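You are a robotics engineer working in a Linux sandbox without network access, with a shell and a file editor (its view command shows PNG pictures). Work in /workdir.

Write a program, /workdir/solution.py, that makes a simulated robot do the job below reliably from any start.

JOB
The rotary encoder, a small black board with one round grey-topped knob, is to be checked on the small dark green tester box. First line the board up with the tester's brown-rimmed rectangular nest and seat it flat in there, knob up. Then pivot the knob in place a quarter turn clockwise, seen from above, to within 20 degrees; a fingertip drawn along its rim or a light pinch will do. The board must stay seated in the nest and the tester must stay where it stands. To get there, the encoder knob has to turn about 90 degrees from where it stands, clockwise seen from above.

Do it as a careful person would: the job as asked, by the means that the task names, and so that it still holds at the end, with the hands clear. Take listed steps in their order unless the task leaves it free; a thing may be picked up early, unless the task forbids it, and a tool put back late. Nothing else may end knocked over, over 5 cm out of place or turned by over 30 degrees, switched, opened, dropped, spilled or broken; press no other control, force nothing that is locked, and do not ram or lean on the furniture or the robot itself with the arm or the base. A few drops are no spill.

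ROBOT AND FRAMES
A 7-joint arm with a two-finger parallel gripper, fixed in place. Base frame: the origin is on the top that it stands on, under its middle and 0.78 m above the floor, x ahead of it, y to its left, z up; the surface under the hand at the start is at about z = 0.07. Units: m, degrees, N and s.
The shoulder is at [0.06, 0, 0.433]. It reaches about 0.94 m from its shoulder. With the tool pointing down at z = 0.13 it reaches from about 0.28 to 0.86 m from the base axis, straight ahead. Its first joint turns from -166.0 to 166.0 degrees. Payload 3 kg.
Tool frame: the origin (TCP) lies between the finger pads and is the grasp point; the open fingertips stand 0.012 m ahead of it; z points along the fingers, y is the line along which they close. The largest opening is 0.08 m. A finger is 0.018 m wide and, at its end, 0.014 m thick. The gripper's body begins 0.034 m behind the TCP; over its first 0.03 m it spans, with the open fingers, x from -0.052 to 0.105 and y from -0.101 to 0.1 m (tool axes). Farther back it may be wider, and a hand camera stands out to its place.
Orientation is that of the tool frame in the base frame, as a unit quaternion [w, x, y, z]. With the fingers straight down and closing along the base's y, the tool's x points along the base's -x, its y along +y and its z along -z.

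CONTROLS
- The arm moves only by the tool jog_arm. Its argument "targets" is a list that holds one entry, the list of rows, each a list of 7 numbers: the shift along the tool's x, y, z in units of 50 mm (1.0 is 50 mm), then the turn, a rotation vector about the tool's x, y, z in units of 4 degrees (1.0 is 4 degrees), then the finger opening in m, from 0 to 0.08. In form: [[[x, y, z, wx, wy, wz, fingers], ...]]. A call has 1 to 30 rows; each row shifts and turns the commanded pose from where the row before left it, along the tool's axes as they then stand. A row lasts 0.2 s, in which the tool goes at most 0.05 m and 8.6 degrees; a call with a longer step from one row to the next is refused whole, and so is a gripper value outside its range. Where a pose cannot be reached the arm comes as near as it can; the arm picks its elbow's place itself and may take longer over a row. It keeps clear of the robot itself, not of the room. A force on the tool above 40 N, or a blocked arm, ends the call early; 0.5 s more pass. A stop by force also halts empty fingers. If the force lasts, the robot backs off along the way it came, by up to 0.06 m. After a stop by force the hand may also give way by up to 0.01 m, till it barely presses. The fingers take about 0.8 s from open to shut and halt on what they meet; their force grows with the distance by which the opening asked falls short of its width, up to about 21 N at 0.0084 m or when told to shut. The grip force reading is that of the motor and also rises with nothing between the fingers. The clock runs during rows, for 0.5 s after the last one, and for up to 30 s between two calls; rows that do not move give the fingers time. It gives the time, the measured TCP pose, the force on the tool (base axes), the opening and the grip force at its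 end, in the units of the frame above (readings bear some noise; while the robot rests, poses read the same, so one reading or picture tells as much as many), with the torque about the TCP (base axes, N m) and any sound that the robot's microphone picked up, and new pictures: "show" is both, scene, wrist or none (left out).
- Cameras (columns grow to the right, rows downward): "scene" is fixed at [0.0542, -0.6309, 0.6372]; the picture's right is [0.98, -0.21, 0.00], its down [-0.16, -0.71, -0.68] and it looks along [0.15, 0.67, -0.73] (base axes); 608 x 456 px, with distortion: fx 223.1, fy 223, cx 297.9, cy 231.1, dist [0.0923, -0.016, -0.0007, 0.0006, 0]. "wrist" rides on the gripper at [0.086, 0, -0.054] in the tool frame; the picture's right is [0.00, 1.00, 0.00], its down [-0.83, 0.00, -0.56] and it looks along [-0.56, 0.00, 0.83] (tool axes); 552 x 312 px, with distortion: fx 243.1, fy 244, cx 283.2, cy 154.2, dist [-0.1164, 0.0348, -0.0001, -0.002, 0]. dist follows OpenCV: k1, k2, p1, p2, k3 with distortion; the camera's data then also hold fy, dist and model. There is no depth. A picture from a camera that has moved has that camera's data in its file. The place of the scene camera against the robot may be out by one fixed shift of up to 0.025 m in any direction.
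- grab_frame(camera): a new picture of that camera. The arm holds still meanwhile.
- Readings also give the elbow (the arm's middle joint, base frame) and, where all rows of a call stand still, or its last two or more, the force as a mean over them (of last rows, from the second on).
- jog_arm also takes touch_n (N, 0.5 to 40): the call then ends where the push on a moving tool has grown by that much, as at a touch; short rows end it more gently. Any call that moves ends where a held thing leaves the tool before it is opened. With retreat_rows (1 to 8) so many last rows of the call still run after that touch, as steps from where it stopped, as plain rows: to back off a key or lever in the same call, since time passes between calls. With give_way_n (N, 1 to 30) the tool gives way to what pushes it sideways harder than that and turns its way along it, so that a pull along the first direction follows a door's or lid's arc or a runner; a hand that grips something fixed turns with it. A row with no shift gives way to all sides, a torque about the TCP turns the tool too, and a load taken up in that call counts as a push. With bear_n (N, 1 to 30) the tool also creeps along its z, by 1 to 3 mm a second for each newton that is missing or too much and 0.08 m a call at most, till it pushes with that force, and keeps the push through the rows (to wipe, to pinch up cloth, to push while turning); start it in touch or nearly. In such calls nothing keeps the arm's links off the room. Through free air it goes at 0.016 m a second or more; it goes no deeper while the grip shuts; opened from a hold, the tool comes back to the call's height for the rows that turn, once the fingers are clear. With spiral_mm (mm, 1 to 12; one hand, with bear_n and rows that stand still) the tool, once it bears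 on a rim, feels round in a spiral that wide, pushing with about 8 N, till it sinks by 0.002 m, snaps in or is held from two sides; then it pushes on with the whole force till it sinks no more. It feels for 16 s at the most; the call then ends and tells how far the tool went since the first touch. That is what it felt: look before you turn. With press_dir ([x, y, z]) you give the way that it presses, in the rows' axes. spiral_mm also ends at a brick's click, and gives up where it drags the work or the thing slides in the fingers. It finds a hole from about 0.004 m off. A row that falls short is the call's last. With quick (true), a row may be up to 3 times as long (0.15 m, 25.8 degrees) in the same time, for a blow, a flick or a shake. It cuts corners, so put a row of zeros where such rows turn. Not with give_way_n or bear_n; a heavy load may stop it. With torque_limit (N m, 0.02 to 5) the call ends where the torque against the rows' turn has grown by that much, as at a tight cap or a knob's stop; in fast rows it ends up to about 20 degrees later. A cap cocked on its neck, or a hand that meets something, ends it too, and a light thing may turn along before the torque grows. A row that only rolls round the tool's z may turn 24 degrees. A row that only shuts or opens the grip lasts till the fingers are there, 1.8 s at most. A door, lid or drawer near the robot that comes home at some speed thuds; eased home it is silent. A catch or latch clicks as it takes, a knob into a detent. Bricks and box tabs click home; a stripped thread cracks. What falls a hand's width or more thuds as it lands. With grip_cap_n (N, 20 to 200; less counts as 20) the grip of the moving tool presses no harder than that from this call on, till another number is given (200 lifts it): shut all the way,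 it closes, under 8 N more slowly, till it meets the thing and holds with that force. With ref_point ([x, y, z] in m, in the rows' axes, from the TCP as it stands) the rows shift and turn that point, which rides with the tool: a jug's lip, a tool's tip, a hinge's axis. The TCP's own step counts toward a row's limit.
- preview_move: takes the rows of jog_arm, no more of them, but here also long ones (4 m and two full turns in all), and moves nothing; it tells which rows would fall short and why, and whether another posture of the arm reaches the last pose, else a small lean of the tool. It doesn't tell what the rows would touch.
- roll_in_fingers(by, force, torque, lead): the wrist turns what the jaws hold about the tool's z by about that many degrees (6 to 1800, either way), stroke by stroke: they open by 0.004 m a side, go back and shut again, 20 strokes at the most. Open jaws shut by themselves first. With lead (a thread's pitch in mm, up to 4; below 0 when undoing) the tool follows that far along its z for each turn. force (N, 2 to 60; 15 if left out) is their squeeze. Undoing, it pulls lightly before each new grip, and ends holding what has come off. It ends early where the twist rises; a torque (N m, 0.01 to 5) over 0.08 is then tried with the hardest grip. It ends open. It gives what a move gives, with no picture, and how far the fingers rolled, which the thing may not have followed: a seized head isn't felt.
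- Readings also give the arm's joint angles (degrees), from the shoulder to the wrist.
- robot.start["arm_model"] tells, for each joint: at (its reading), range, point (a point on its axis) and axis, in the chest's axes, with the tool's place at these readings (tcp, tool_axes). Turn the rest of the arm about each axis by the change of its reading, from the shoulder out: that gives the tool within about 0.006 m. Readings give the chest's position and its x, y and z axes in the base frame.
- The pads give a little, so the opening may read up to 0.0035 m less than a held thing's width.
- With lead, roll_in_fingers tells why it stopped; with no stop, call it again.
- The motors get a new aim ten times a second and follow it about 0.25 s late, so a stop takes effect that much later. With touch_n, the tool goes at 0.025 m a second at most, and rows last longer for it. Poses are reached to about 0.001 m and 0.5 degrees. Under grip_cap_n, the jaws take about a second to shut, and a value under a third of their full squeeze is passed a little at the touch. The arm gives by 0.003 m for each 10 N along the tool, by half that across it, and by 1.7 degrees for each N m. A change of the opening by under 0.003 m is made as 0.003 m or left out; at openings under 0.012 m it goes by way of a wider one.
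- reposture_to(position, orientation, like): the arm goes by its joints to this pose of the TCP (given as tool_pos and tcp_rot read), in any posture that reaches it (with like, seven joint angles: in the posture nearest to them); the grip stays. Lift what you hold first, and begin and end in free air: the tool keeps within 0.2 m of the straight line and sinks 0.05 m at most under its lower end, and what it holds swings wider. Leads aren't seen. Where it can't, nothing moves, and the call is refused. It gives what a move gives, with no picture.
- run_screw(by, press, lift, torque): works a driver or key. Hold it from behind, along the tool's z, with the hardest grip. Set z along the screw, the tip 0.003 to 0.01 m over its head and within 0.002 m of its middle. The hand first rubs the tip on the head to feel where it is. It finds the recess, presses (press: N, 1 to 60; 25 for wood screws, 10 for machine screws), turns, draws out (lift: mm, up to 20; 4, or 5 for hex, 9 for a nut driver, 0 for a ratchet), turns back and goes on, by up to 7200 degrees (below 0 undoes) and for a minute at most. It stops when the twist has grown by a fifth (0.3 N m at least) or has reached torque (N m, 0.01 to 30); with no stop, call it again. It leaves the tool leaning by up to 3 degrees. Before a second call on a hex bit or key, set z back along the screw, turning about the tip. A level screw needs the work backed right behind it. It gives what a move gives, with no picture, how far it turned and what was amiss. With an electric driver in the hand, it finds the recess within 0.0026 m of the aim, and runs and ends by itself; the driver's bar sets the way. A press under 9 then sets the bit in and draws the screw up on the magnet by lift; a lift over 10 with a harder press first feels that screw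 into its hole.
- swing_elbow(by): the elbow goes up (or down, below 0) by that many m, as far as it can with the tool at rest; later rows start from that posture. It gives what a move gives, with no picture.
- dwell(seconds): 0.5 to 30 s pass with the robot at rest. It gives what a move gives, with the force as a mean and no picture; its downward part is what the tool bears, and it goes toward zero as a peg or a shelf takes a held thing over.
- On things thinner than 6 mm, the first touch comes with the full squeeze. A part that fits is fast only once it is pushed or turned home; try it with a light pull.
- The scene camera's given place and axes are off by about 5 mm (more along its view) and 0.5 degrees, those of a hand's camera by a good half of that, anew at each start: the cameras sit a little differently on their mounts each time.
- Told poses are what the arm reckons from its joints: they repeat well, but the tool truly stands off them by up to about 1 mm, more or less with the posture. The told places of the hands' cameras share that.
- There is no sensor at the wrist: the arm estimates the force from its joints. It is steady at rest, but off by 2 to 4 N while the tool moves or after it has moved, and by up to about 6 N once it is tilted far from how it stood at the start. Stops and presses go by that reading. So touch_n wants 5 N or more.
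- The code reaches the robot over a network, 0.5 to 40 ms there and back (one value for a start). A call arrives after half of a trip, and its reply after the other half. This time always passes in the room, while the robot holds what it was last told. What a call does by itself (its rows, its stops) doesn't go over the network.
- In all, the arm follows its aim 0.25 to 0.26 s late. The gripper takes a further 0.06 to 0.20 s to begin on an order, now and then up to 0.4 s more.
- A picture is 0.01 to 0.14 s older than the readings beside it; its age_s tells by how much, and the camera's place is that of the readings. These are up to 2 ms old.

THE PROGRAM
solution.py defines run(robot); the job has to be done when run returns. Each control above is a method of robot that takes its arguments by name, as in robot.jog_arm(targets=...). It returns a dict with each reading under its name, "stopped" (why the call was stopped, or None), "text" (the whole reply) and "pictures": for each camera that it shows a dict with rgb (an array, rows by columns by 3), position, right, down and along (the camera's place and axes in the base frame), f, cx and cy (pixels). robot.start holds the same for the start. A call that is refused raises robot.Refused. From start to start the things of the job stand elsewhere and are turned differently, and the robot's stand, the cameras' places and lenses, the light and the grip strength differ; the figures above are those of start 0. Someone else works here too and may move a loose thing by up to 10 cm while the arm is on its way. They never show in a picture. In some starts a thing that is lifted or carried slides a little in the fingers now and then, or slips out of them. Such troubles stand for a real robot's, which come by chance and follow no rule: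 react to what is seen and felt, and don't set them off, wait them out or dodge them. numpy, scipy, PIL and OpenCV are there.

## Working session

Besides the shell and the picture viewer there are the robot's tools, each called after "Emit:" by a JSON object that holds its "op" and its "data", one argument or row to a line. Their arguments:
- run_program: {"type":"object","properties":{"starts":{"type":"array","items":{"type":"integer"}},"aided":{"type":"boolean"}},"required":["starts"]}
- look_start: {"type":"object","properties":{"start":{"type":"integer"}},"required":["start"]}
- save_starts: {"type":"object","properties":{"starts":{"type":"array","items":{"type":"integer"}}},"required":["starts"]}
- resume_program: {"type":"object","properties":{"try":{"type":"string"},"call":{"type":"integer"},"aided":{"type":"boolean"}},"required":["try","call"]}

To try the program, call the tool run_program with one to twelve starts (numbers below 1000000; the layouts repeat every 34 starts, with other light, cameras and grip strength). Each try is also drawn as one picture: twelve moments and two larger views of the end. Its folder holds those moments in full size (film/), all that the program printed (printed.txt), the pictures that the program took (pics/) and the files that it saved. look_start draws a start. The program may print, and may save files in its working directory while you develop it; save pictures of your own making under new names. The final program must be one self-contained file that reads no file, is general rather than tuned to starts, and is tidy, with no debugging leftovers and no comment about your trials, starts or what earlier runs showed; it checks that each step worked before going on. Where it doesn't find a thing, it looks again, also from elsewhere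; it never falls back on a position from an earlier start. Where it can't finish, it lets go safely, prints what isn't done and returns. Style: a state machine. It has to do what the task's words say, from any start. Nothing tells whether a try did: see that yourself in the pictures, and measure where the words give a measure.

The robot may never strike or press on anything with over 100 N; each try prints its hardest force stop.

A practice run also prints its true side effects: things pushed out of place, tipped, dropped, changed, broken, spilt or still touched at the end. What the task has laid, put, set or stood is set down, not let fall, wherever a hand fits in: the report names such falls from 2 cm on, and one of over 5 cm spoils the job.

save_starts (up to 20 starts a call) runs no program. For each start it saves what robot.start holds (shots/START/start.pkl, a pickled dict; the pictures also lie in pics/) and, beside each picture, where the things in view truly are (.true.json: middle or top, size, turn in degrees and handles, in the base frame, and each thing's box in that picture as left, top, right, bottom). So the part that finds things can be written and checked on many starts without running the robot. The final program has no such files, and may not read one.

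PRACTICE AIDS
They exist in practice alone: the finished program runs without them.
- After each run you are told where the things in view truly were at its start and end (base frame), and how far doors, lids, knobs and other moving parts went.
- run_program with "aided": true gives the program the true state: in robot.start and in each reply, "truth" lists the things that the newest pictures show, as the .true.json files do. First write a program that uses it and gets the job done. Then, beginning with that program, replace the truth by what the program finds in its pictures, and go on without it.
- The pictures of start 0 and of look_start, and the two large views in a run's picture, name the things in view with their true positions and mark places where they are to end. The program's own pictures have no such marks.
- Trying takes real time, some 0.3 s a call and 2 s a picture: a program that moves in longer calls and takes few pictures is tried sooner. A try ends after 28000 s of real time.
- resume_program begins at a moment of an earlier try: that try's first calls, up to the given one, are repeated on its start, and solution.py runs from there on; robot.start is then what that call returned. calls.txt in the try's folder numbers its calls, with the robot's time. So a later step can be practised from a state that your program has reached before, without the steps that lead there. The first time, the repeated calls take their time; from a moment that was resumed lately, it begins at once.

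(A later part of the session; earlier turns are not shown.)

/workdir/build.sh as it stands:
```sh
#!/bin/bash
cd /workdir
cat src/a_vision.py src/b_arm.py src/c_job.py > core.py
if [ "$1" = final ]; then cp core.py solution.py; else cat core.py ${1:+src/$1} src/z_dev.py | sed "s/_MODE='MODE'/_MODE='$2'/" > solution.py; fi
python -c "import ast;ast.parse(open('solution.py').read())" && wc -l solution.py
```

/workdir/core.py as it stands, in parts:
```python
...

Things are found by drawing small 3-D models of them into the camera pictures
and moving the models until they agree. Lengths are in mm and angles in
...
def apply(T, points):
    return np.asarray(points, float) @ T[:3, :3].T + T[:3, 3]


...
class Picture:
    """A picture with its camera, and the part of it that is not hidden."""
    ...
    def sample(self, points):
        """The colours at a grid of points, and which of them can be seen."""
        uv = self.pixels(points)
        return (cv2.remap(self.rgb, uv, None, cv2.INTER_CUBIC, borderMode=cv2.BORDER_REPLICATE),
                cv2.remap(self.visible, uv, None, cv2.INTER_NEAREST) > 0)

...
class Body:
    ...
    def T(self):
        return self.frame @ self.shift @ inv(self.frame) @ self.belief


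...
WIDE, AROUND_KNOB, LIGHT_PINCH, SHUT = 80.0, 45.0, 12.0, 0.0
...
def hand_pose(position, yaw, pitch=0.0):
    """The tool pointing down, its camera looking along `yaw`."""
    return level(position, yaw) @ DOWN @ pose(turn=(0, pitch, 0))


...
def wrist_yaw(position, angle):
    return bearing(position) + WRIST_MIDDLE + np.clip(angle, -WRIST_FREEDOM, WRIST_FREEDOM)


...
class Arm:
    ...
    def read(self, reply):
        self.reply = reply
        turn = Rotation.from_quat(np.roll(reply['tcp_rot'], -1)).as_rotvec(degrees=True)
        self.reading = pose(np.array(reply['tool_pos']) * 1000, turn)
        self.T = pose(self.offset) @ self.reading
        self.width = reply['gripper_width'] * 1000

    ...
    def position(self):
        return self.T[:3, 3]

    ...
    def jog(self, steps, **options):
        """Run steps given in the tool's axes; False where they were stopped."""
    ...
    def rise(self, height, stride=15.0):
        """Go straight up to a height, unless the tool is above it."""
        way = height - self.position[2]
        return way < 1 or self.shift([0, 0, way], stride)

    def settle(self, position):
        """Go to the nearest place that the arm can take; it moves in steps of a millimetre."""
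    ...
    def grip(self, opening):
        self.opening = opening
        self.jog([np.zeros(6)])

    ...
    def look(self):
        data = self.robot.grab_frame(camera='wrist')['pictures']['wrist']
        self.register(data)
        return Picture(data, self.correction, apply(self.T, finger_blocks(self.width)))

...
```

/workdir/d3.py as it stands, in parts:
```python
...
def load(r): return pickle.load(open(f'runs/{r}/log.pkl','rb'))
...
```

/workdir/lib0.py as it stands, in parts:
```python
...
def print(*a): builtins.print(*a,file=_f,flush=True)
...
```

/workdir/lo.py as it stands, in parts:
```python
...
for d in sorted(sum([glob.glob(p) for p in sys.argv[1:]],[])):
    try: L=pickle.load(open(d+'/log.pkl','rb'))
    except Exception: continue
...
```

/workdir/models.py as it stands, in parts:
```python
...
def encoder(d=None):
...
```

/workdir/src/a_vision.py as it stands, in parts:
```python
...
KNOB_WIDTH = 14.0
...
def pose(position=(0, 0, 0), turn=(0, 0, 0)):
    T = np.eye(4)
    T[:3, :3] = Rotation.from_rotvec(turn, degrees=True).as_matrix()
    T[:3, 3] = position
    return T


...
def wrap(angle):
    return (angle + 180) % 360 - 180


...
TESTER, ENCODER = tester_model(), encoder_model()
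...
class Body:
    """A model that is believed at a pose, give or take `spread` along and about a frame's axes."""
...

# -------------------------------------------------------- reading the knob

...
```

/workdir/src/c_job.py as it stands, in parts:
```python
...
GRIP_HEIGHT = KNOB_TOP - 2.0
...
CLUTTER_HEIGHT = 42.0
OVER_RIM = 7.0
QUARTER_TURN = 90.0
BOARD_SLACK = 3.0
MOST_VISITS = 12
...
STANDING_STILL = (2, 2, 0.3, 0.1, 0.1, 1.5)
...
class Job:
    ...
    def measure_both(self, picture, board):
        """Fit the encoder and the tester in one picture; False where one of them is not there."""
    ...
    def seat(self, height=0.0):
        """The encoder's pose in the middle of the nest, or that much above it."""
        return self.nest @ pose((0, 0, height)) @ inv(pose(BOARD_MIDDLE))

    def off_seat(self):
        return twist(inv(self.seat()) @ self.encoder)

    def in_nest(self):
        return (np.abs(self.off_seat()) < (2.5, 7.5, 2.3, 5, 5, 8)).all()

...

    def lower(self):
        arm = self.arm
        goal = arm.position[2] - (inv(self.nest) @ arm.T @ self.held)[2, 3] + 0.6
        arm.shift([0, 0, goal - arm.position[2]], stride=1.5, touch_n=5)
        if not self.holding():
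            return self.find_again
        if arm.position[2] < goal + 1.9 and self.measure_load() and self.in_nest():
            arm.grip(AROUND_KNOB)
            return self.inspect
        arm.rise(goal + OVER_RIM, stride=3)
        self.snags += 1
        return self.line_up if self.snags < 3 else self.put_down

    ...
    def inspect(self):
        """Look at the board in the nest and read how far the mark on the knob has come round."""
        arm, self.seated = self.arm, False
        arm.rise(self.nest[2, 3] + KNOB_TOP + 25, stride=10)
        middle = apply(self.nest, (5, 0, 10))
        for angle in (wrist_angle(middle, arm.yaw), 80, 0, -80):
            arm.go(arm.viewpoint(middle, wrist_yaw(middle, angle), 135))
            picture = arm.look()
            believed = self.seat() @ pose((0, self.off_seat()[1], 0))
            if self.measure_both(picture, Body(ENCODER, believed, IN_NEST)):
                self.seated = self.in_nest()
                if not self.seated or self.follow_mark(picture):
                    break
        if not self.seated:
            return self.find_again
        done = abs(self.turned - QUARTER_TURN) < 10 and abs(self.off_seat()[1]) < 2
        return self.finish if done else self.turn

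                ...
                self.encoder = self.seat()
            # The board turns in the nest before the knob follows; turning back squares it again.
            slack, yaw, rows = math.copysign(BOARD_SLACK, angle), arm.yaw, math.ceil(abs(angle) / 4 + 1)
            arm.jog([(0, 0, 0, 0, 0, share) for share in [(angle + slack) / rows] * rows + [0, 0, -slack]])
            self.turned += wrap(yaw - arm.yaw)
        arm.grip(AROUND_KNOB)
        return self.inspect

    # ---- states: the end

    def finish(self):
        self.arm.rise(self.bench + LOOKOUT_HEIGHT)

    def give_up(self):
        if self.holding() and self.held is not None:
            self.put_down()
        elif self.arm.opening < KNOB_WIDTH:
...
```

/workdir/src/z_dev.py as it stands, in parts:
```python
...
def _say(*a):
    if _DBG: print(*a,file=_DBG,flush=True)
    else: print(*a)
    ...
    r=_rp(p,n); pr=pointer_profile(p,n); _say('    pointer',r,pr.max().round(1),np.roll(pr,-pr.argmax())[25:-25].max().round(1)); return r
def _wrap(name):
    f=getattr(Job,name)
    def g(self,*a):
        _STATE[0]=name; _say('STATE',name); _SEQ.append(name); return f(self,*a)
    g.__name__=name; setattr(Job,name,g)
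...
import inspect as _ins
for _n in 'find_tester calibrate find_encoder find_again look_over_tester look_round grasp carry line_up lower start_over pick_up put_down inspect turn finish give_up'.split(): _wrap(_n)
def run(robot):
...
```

View /workdir/dv.png

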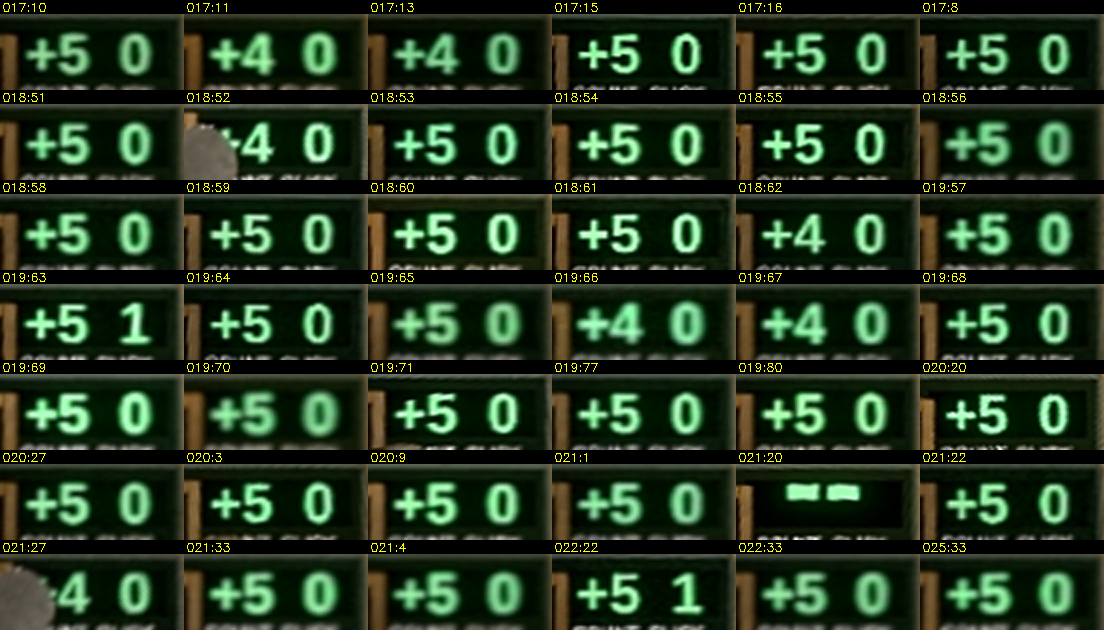

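```bash
cd /workdir && for r in 019_start63 022_start22 019_start70; do echo == $r; awk '/STATE line_up/{p=1} /STATE turn/{p=0} p' runs/$r/dbg.txt | grep -v "fit\|pointer" | cut -c1-210; done
cat > dv2.py <<'EOF'
import glob,pickle,numpy as np,importlib.util,sys,cv2
sp=importlib.util.spec_from_file_location('c','core.py'); c=importlib.util.module_from_spec(sp); sp.loader.exec_module(c)
rows=[]
for d in sys.argv[1:]:
    L=pickle.load(open('runs/'+d+'/log.pkl','rb')); ims=[]
    for i,e in enumerate(L[:-1]):
        if e['call']=='grab_frame' and e['state'] in('line_up','lower','inspect','turn'):
            pic=c.Picture(e['reply']['pictures']['wrist'],e['corr'])
            x,y=np.meshgrid(np.arange(14,60,.5),np.arange(8,27,.5)); rgb,valid=pic.sample(c.apply(L[i+1]['nest'],np.stack([x,y,0*x],-1)))
            im=cv2.resize(rgb.clip(0,255).astype(np.uint8)[::-1,:,::-1],None,fx=1.5,fy=1.5)
            im=np.vstack([np.zeros((14,im.shape[1],3),np.uint8),im]); cv2.putText(im,f"{i} {e['state']}",(2,11),0,0.4,(0,255,255),1); ims.append(im)
    rows.append(np.hstack((ims+[0*ims[0]]*8)[:8]))
cv2.imwrite('dv.png',np.vstack(rows))
EOF
python dv2.py 019_start63 022_start22 019_start70
```

```text
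== 019_start63
STATE line_up
  #30 pic wrist true enc [0.329, -0.513, 0.111] -44.0 0 knob [0.327, -0.515, 0.126] 0.0 nest [0.329, -0.513, 0.09] -45.0
      board in nest [ 0.05  0.12 13.61 -0.71 -0.03  0.52]
  #31 jog_arm t 46.5 p [ 327.3 -514.8  125.3] F [0.5, -1.7, 0.6] w 0.0134 40.9 j7 -88.2 el 0.6321  
  #32 pic wrist true enc [0.329, -0.513, 0.104] -44.0 0 knob [0.327, -0.515, 0.119] 0.0 nest [0.329, -0.513, 0.09] -45.0
      board in nest [-0.1  -0.35  6.73 -0.17 -0.01  0.42]
STATE lower
  #33 jog_arm t 49.3 p [ 327.1 -514.5  119.4] F [-0.5, -2.7, 0.0] w 0.0134 40.7 j7 -87.9 el 0.6291  
  #34 pic wrist true enc [0.329, -0.512, 0.098] -45.0 0 knob [0.327, -0.515, 0.113] -0.3 nest [0.329, -0.513, 0.09] -45.0
      board in nest [-0.22  0.34  0.47  0.    0.15 -0.4 ]
  #35 jog_arm t 51.6 p [ 326.9 -514.6  119.3] F [-0.6, -2.7, -0.4] w 0.0454 0.1 j7 -87.9 el 0.6279  
STATE inspect
  #36 jog_arm t 52.7 p [ 326.7 -514.1  144.5] F [0.2, -1.5, -2.4] w 0.0454 0.2 j7 -89.2 el 0.6442  
  #37 jog_arm t 53.8 p [ 337.  -511.3  162.3] F [-1.7, -1.7, -1.3] w 0.0454 0.0 j7 -89.1 el 0.6529  
  #38 pic wrist true enc [0.329, -0.513, 0.097] -45.0 0 knob [0.327, -0.515, 0.113] -0.3 nest [0.329, -0.513, 0.09] -45.0
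      board in nest [-0.35  0.66 -0.28 -0.06 -0.02  0.08]
== 022_start22
STATE line_up
  #66 pic wrist true enc [0.364, -0.474, 0.112] -45.0 0 knob [0.362, -0.477, 0.128] 2.1 nest [0.362, -0.475, 0.09] -45.0
      board in nest [ 0.5   1.5  14.56  0.19  0.25  0.31]
  #67 jog_arm t 98.7 p [ 359.9 -477.4  124.9] F [-0.1, 0.7, 1.5] w 0.014 31.7 j7 62.3 el 0.65  
  #68 pic wrist true enc [0.362, -0.475, 0.104] -45.0 1 knob [0.36, -0.477, 0.12] 2.1 nest [0.362, -0.475, 0.09] -45.0
      board in nest [-0.06 -0.11  7.21 -0.01  0.04 -0.21]
STATE lower
  #69 jog_arm t 101.5 p [ 359.8 -477.3  118.3] F [0.3, 0.4, 2.3] w 0.014 32.7 j7 64.0 el 0.6448  
  #70 pic wrist true enc [0.362, -0.475, 0.098] -45.0 1 knob [0.36, -0.477, 0.114] 2.2 nest [0.362, -0.475, 0.09] -45.0
      board in nest [-0.04 -0.3   0.67  0.02  0.3  -0.39]
  #71 jog_arm t 103.9 p [ 359.8 -477.3  118.3] F [0.2, 0.4, 2.4] w 0.045 0.1 j7 64.0 el 0.6448  
STATE inspect
  #72 jog_arm t 105.0 p [ 359.8 -477.   144.4] F [-0.1, -0.1, 0.0] w 0.045 0.0 j7 63.3 el 0.6611  
  #73 jog_arm t 106.3 p [ 362.8 -488.3  159.9] F [-0.4, 0.1, -0.4] w 0.045 0.0 j7 60.3 el 0.6641  
  #74 pic wrist true enc [0.362, -0.475, 0.097] -46.0 0 knob [0.36, -0.478, 0.113] 2.2 nest [0.362, -0.475, 0.09] -45.0
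      board in nest [-0.02 -0.57  0.08  0.13  0.45 -0.65]
== 019_start70
STATE line_up
  #35 pic wrist true enc [0.345, -0.6, 0.111] -45.0 0 knob [0.343, -0.603, 0.127] -0.0 nest [0.345, -0.599, 0.09] -45.0
      board in nest [ 0.15 -0.4  14.08 -1.02  0.24 -0.06]
      board in nest [ 0.1  -0.46 14.19 -0.71  0.26 -0.29]
  #36 jog_arm t 61.6 p [ 343.3 -602.2  124. ] F [0.3, 3.3, 0.3] w 0.0139 28.9 j7 -84.5 el 0.5589  
  #37 pic wrist true enc [0.345, -0.6, 0.104] -45.0 1 knob [0.343, -0.603, 0.12] -0.0 nest [0.345, -0.599, 0.09] -45.0
      board in nest [ 0.19 -0.83  6.88 -0.41 -0.05 -0.13]
  #38 jog_arm t 63.5 p [ 344.5 -601.2  124.1] F [-1.0, 2.8, -1.2] w 0.0139 28.8 j7 -84.3 el 0.5599  
  #39 pic wrist true enc [0.346, -0.599, 0.104] -45.0 1 knob [0.344, -0.602, 0.12] -0.0 nest [0.345, -0.599, 0.09] -45.0
      board in nest [ 0.17  0.71  7.06 -0.37 -0.12 -0.35]
STATE lower
  #40 jog_arm t 66.4 p [ 344.  -601.2  117.3] F [0.2, 1.3, 1.1] w 0.0139 29.5 j7 -84.3 el 0.5559  stopped in row 5: the force on the tool changed by as much as was asked; the commanded pose now lies on the row'
  #41 pic wrist true enc [0.346, -0.599, 0.098] -45.0 1 knob [0.343, -0.602, 0.113] -0.1 nest [0.345, -0.599, 0.09] -45.0
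      board in nest [ 0.11  0.66  0.25 -0.1  -0.14 -0.64]
  #42 jog_arm t 68.5 p [ 344.  -601.2  117.3] F [0.2, 1.3, 1.2] w 0.0447 0.1 j7 -84.3 el 0.5559  
STATE inspect
  #43 jog_arm t 69.6 p [ 344.2 -600.7  145.6] F [-0.4, 2.7, 0.3] w 0.0447 0.0 j7 -85.1 el 0.5727  
  #44 jog_arm t 70.7 p [ 354.6 -597.2  158.2] F [0.1, 1.6, -1.3] w 0.0447 0.0 j7 -84.7 el 0.5802  
  #45 pic wrist true enc [0.346, -0.599, 0.097] -45.0 0 knob [0.344, -0.602, 0.113] -0.1 nest [0.345, -0.599, 0.09] -45.0
      board in nest [ 0.09  1.13  0.15  0.82 -0.   -0.11]
```

View /workdir/dv.png

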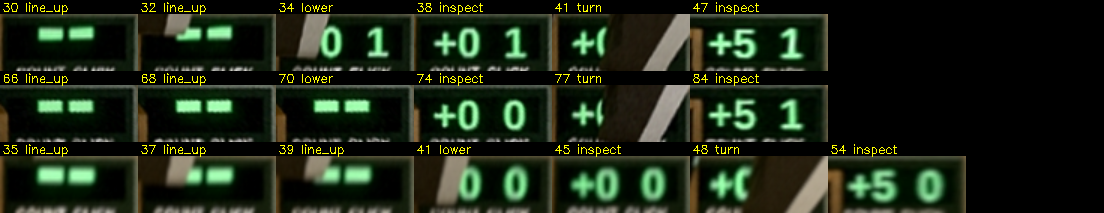

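```bash
cd /workdir && awk '/STATE turn/{p=1} p' runs/022_start22/dbg.txt | grep -v "fit\|pointer" | cut -c1-170; cat > tz.py <<'EOF'
import glob,pickle,numpy as np,sys
np.set_printoptions(suppress=True,precision=1,linewidth=200,sign='+')
for d in sorted(sum([glob.glob(p) for p in sys.argv[1:]],[])):
    try: L=pickle.load(open(d+'/log.pkl','rb'))
    except Exception: continue
    out=[]
    for i,e in enumerate(L):
        if e['state']=='turn' and e['call']=='jog_arm':
            rows=e['kw']['targets'][0]; p=L[i-1]
            if rows[0][6]<0.02:
                kind='turn' if any(r[5] for r in rows) else 'shift' if any(any(r[:3]) for r in rows) else 'pinch'
                dp=(np.array(e['reply']['tool_pos'])-p['reply']['tool_pos'])*1000
                a=np.array(e['nest'][:3,:3]).T@dp
                out.append(f"{kind} {a} Fz{e['reply']['wrist_force'][2]:+.0f}" if kind!='pinch' else f"pinch {a[2]:+.1f}")
    print(d[5:].replace('_start',':'),' | '.join(out))
EOF
python tz.py 'runs/02[0125]_start*' 'runs/01[789]_start*'
```

```text
STATE turn
  #75 jog_arm t 111.7 p [ 359.1 -478.7  143.1] F [1.4, -1.0, 0.2] w 0.045 0.0 j7 -71.9 el 0.64  
  #76 jog_arm t 113.6 p [ 359.6 -478.2  118.2] F [0.1, -0.4, 0.9] w 0.045 0.0 j7 -70.6 el 0.625  
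  #77 pic wrist true enc [0.362, -0.475, 0.097] -46.0 0 knob [0.36, -0.478, 0.113] 2.2 nest [0.362, -0.475, 0.09] -45.0
      board in nest [-0.14  0.26  0.21  0.    0.36 -1.05]
  #78 jog_arm t 114.8 p [ 359.9 -477.3  118.4] F [-0.4, -1.0, 0.5] w 0.045 0.0 j7 -70.5 el 0.6248  
  #79 jog_arm t 115.7 p [ 359.9 -477.4  118.4] F [-0.4, -0.9, 0.6] w 0.0142 17.6 j7 -70.5 el 0.6248  
  #80 jog_arm t 121.4 p [ 359.8 -477.2  118.5] F [1.2, 0.6, -0.5] w 0.0142 17.3 j7 3.1 el 0.6409 click 
  #81 jog_arm t 122.3 p [ 359.8 -477.2  118.4] F [1.2, 0.5, -0.7] w 0.0452 0.0 j7 3.1 el 0.6409  
STATE inspect
  #82 jog_arm t 123.4 p [ 359.7 -477.7  144. ] F [0.3, -0.5, -1.2] w 0.0452 0.1 j7 1.9 el 0.656  
  #83 jog_arm t 124.5 p [ 374.3 -483.8  159.8] F [-0.5, 0.2, 0.0] w 0.0452 0.0 j7 2.2 el 0.659  
  #84 pic wrist true enc [0.362, -0.475, 0.097] -45.0 0 knob [0.36, -0.477, 0.113] 89.1 nest [0.362, -0.475, 0.09] -45.0
      board in nest [-0.55  0.03  0.53  0.07  0.24 -0.47]
STATE finish
  #85 jog_arm t 126.9 p [ 373.7 -484.4  259.6] F [0.6, -0.2, -0.2] w 0.0452 0.1 j7 -2.3 el 0.704  Traceback (most recent call last):
  File "/workdir/tz.py", line 12, in <module>
    dp=(np.array(e['reply']['tool_pos'])-p['reply']['tool_pos'])*1000
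                                         ~~~~~~~~~~^^^^^^^^^^^^
KeyError: 'tool_pos'
```

```bash
cd /workdir && sed -i "s/p=L\[i-1\]/p=next(q for q in L[i-1::-1] if 'tool_pos' in q['reply'])/" tz.py && python tz.py 'runs/02[0125]_start*' 'runs/01[789]_start*'
```

```text
017:10 pinch +0.1 | turn [+0.1 -0.6 +0.1] Fz+0
017:11 pinch -0.1 | turn [+0. +0. +0.] Fz+2
017:13 pinch +0.1 | turn [+0.  +0.1 +0.2] Fz-3
017:15 pinch +0.3 | shift [-0.4 -1.6 +0.1] Fz+2 | turn [+0.2 +0.4 +0. ] Fz+1
017:16 pinch -0.1 | turn [-0.2 -0.1 +0.1] Fz-3
017:8 pinch +0.1 | turn [-0.5 +0.5 +0.4] Fz-0
018:51 pinch -0.1 | shift [-0.4 -1.6 +0.2] Fz+2 | turn [+0.1 +0.7 -0.1] Fz+0
018:52 pinch +0.1 | turn [-0.1 -0.1 -0. ] Fz-0 | pinch +0.1 | shift [+0. +0. +0.] Fz+2 | shift [-0.1 -1.6 -0.2] Fz+2 | turn [+0.1 +0.1 +0. ] Fz+0
018:53 pinch -0.1 | turn [-0.3 -0.3 -0. ] Fz-0
018:54 pinch +0.2 | shift [+0.1 -0.1 +0. ] Fz+2 | shift [+0.4 -0.7 -0.2] Fz+1 | shift [-1.1 -0.2 -0. ] Fz+3 | turn [+0.1 -0.4 -0.1] Fz+1
018:55 pinch -0.1 | turn [+0.4 +0.  +0.1] Fz+0
018:56 pinch +0.1 | turn [+0.  +0.1 +0.1] Fz-1
018:57 
018:58 pinch -0.1 | turn [-0.2 -0.1 +0.1] Fz-2
018:59 pinch +0.0 | turn [+0.1 +0.6 +0. ] Fz-1
018:60 pinch +0.0 | turn [+0. +0. +0.] Fz+3
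018:61 pinch +0.2 | turn [+0.2 -0.2 +0.1] Fz-1
018:62 pinch -0.0 | turn [+0.6 -0.  +0.2] Fz-2
019:57 pinch -0.1 | turn [+0.  +0.4 +0. ] Fz+1
019:63 pinch +0.1 | turn [+0.2 +0.5 +0. ] Fz-1
019:64 pinch -0.5 | shift [-0.1 -0.8 +0.1] Fz-0 | turn [+0.1 +0.4 -0. ] Fz-1
019:65 pinch +0.2 | turn [-0.1 -0.4 -0. ] Fz+2
019:66 pinch +0.7 | shift [-0.3 -1.6 -0.2] Fz+0 | turn [+0.7 +0.1 -0.2] Fz+0
019:67 pinch +0.0 | turn [-0.4 -0.4 +0.2] Fz+2
019:68 pinch -0.0 | turn [+0.  +0.1 +0. ] Fz-0
019:69 pinch -0.1 | shift [-0.6 -0.7 +0.1] Fz-1 | shift [+1.1 -0.5 -0.1] Fz-0 | shift [-0.7 -0.7 -0. ] Fz-1 | turn [+0.1 +0.1 +0. ] Fz-0
019:70 pinch -0.1 | turn [-0.2 -0.4 +0.4] Fz+0
019:71 pinch +0.0 | turn [+0.  +0.2 +0.1] Fz+1
019:77 pinch +0.3 | turn [+0.4 +0.1 -0. ] Fz+1
019:80 pinch +0.0 | turn [-0.4 +0.  +0. ] Fz-0
020:20 pinch -0.1 | turn [+0.4 -0.2 +0.5] Fz+1
020:27 pinch +0.1 | shift [+0. +0. +0.] Fz+1 | shift [-0.6 -1.6 -0.2] Fz+2 | turn [+0. +0. +0.] Fz+0
020:3 pinch +0.0 | turn [-0.5 +0.6 +0.3] Fz+0
020:9 pinch -0.1 | shift [-0.9 -1.  -0. ] Fz+0 | shift [+1.2 -0.2 +0.2] Fz+1 | shift [-0.6 -0.6 -0.2] Fz+1 | turn [-0.1 +0.1 +0.1] Fz-0
021:1 pinch -0.0 | turn [+0.1 -0.1 +0.2] Fz+0
021:20 pinch +0.0 | turn [-0.6 -1.2 -0.1] Fz+0
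021:22 pinch +0.1 | turn [-0.1 -0.4 +0.1] Fz+1
021:27 pinch -0.1 | turn [-0.6 +0.3 -0. ] Fz+1 | pinch +0.1 | shift [+0.7 -1.  -0.2] Fz+2 | shift [-1.1 -0.6 -0. ] Fz+2 | turn [+0.4 +0.4 +0. ] Fz-0
021:33 pinch +0.1 | turn [+0.  -0.4 -0. ] Fz-1
021:4 pinch -0.3 | turn [+0.1 -0.1 +0.1] Fz-1
022:22 pinch -0.0 | turn [-0.2 +0.1 +0.1] Fz-0
022:33 pinch +0.2 | turn [-0.4 -0.1 +0.1] Fz-1
025:33 pinch +0.0 | turn [-0.1 -0.3 -0. ] Fz-1
```

```bash
cd /workdir && cat > dr.py <<'EOF'
import pickle,numpy as np
R=pickle.load(open('live.pkl','rb'))
out=[]
xs,ys=np.arange(14,60,.5),np.arange(8,27,.5)
for r in R:
    g=r['rgb'].astype(float); green=np.maximum(g[...,1]-g[...,0],0)*r['valid']
    X=(xs>=22)&(xs<54)
    lo=green[(ys>=13)&(ys<17)][:,X].mean(); up=green[(ys>=19)&(ys<23)][:,X].mean()
    out.append((lo/(up+1e-6),lo,up,r['meas'][1],r['run'],r['valid'].mean()))
out.sort()
for o in out[:22]+out[-3:]: print('%.2f lo %.0f up %.0f y %.1f %s %.2f'%o)
print(len(out))
EOF
python dr.py
```

```text
0.13 lo 7 up 50 y 2.0 011_start2 1.00
0.16 lo 8 up 47 y 1.3 019_start67 1.00
0.16 lo 8 up 51 y 2.0 021_start27 1.00
0.20 lo 9 up 43 y 2.6 008_start12 1.00
0.27 lo 11 up 43 y 1.9 021_start20 1.00
0.35 lo 15 up 41 y 2.0 018_start52 1.00
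1.12 lo 39 up 35 y 0.5 018_start52 1.00
1.13 lo 46 up 41 y 0.5 015_start14 1.00
1.13 lo 48 up 42 y 1.4 018_start60 1.00
1.13 lo 37 up 32 y 0.8 011_start2 1.00
1.14 lo 60 up 52 y 0.8 021_start4 1.00
1.15 lo 50 up 43 y 1.8 013_start27 1.00
1.16 lo 51 up 44 y 1.2 017_start11 1.00
1.16 lo 48 up 41 y 1.4 011_start2 1.00
1.16 lo 58 up 50 y 1.1 025_start33 1.00
1.17 lo 55 up 47 y 0.6 022_start33 1.00
1.17 lo 43 up 37 y 1.7 020_start27 1.00
1.18 lo 51 up 43 y 1.1 019_start65 1.00
1.18 lo 50 up 42 y 0.9 021_start33 1.00
1.19 lo 50 up 42 y 0.4 019_start57 1.00
1.20 lo 48 up 40 y 1.2 021_start1 1.00
1.20 lo 48 up 40 y 1.4 018_start62 1.00
1.57 lo 45 up 29 y -0.1 009_start15 1.00
1.57 lo 55 up 35 y 1.4 017_start11 1.00
1.62 lo 47 up 29 y 0.3 017_start13 1.00
168
```

```bash
cd /workdir && python - <<'EOF'
import re
a=open('src/a_vision.py').read()
a=a.replace("# -------------------------------------------------------- reading the knob","# ---------------------------------------- reading the knob and the display")
a+='''

def shows_dashes(picture, nest):
    """Whether the display is lit in its upper half only, as it is while the board is off the tester's contacts."""
    glow = []
    for low in (13, 19):
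        x, y = np.meshgrid(np.arange(22, 54, 0.5), np.arange(low, low + 4, 0.5))
        rgb, _ = picture.sample(apply(nest, np.dstack([x, y, np.zeros_like(x)])))
        glow.append(np.maximum(rgb[..., 1] - rgb[..., 0], 0).mean())
    return glow[0] < 0.6 * glow[1] and glow[1] > 15
'''
open('src/a_vision.py','w').write(a)
s=open('src/c_job.py').read()
s=s.replace("OVER_RIM = 7.0\n","OVER_RIM = 7.0\nOVER_FLOOR = 1.1\n")
s=s.replace("(np.abs(self.off_seat()) < (2.5, 7.5, 2.3, 5, 5, 8))","(np.abs(self.off_seat()) < (2.5, 7.5, 2.8, 5, 5, 8))")
s=s.replace('''    def lower(self):
        arm = self.arm
        goal = arm.position[2] - (inv(self.nest) @ arm.T @ self.held)[2, 3] + 0.6
''','''    def lower(self):
        """Let go just over the nest's floor: the knob is also a push switch."""
        arm = self.arm
        goal = arm.position[2] - (inv(self.nest) @ arm.T @ self.held)[2, 3] + OVER_FLOOR
''')
s=s.replace("if arm.position[2] < goal + 1.9 and","if arm.position[2] < goal + 1.6 and")
s=s.replace("arm.rise(goal + OVER_RIM, stride=3)","arm.rise(goal + OVER_RIM - OVER_FLOOR, stride=3)")
i=s.index("        done = abs(self.turned - QUARTER_TURN)"); j=s.index("    # ---- states: the end")
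s=s[:i]+'''        if shows_dashes(picture, self.nest) or abs(self.off_seat()[1]) > 1.5:
            return self.centre
        return self.finish if abs(self.turned - QUARTER_TURN) < 10 else self.turn

    def pinch(self, angle):
        """Take the knob lightly, with room to turn it by an angle, and slide the board to the middle of the nest."""
        arm, knob = self.arm, apply(self.encoder, (0, 0, GRIP_HEIGHT))
        arm.opening = AROUND_KNOB
        for height, travel in ((25, arm.move), (0, arm.creep)):
            if not travel(hand_pose(knob + (0, 0, height), wrist_yaw(knob, angle / 2))):
                return False
        if not self.measure_both(arm.look(), Body(ENCODER, self.encoder, STANDING_STILL)):
            return False
        knob = apply(self.encoder, (0, 0, GRIP_HEIGHT))
        arm.settle(knob)
        arm.grip(LIGHT_PINCH)
        if abs(arm.width - KNOB_WIDTH) > 1.5:
            return False
        knob = apply(arm.T, apply(inv(arm.T), knob) * (1, 0, 1))  # the fingers have centred the knob
        self.encoder = self.seat() @ pose((0, 0.3, 0))
        arm.settle(arm.position + (self.encoder[:3, 3] - knob) * (1, 1, 0))
        return True

    def centre(self):
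        self.pinch(0)
        self.arm.grip(AROUND_KNOB)
        return self.inspect

    def turn(self):
        arm, angle = self.arm, QUARTER_TURN - self.turned
        if self.pinch(angle):
            # The board turns in the nest before the knob follows; turning back squares it again.
            slack, yaw, rows = math.copysign(BOARD_SLACK, angle), arm.yaw, math.ceil(abs(angle) / 4 + 1)
            arm.jog([(0, 0, 0, 0, 0, share) for share in [(angle + slack) / rows] * rows + [0, 0, -slack]])
            self.turned += wrap(yaw - arm.yaw)
        arm.grip(AROUND_KNOB)
        return self.inspect

'''+s[j:]
open('src/c_job.py','w').write(s)
z=open('src/z_dev.py').read()
z=z.replace("inspect turn finish","inspect centre turn finish")
z=z.replace("def _wrap(name):","_sd=shows_dashes\ndef shows_dashes(p,n):\n    r=_sd(p,n); _say('    dashes',r); return r\ndef _wrap(name):")
open('src/z_dev.py','w').write(z)
EOF
diff old/src_v7/c_job.py src/c_job.py; ./build.sh
```

```text
9a10
> OVER_FLOOR = 1.1
227c228
<         return (np.abs(self.off_seat()) < (2.5, 7.5, 2.3, 5, 5, 8)).all()
---
>         return (np.abs(self.off_seat()) < (2.5, 7.5, 2.8, 5, 5, 8)).all()
403a405
>         """Let go just over the nest's floor: the knob is also a push switch."""
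405c407
<         goal = arm.position[2] - (inv(self.nest) @ arm.T @ self.held)[2, 3] + 0.6
---
>         goal = arm.position[2] - (inv(self.nest) @ arm.T @ self.held)[2, 3] + OVER_FLOOR
409c411
<         if arm.position[2] < goal + 1.9 and self.measure_load() and self.in_nest():
---
>         if arm.position[2] < goal + 1.6 and self.measure_load() and self.in_nest():
412c414
<         arm.rise(goal + OVER_RIM, stride=3)
---
>         arm.rise(goal + OVER_RIM - OVER_FLOOR, stride=3)
478,484c480,486
<         done = abs(self.turned - QUARTER_TURN) < 10 and abs(self.off_seat()[1]) < 2
<         return self.finish if done else self.turn
< 
<     def turn(self):
<         """Pinch the knob lightly, bring the board to the middle of the nest, and turn."""
<         arm, angle = self.arm, QUARTER_TURN - self.turned
<         knob = apply(self.encoder, (0, 0, GRIP_HEIGHT))
---
>         if shows_dashes(picture, self.nest) or abs(self.off_seat()[1]) > 1.5:
>             return self.centre
>         return self.finish if abs(self.turned - QUARTER_TURN) < 10 else self.turn
> 
>     def pinch(self, angle):
>         """Take the knob lightly, with room to turn it by an angle, and slide the board to the middle of the nest."""
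>         arm, knob = self.arm, apply(self.encoder, (0, 0, GRIP_HEIGHT))
488c490
<                 return self.inspect
---
>                 return False
490,491c492,494
<             return self.inspect
<         arm.settle(apply(self.encoder, (0, 0, GRIP_HEIGHT)))
---
>             return False
>         knob = apply(self.encoder, (0, 0, GRIP_HEIGHT))
>         arm.settle(knob)
493,496c496,510
<         if abs(arm.width - KNOB_WIDTH) < 1.5:
<             if abs(self.off_seat()[1]) > 1.5:
<                 arm.settle(arm.position + self.nest[:3, 1] * (0.3 - self.off_seat()[1]))
<                 self.encoder = self.seat()
---
>         if abs(arm.width - KNOB_WIDTH) > 1.5:
>             return False
>         knob = apply(arm.T, apply(inv(arm.T), knob) * (1, 0, 1))  # the fingers have centred the knob
>         self.encoder = self.seat() @ pose((0, 0.3, 0))
>         arm.settle(arm.position + (self.encoder[:3, 3] - knob) * (1, 1, 0))
>         return True
> 
>     def centre(self):
>         self.pinch(0)
>         self.arm.grip(AROUND_KNOB)
>         return self.inspect
> 
>     def turn(self):
>         arm, angle = self.arm, QUARTER_TURN - self.turned
>         if self.pinch(angle):
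1472 solution.py
```

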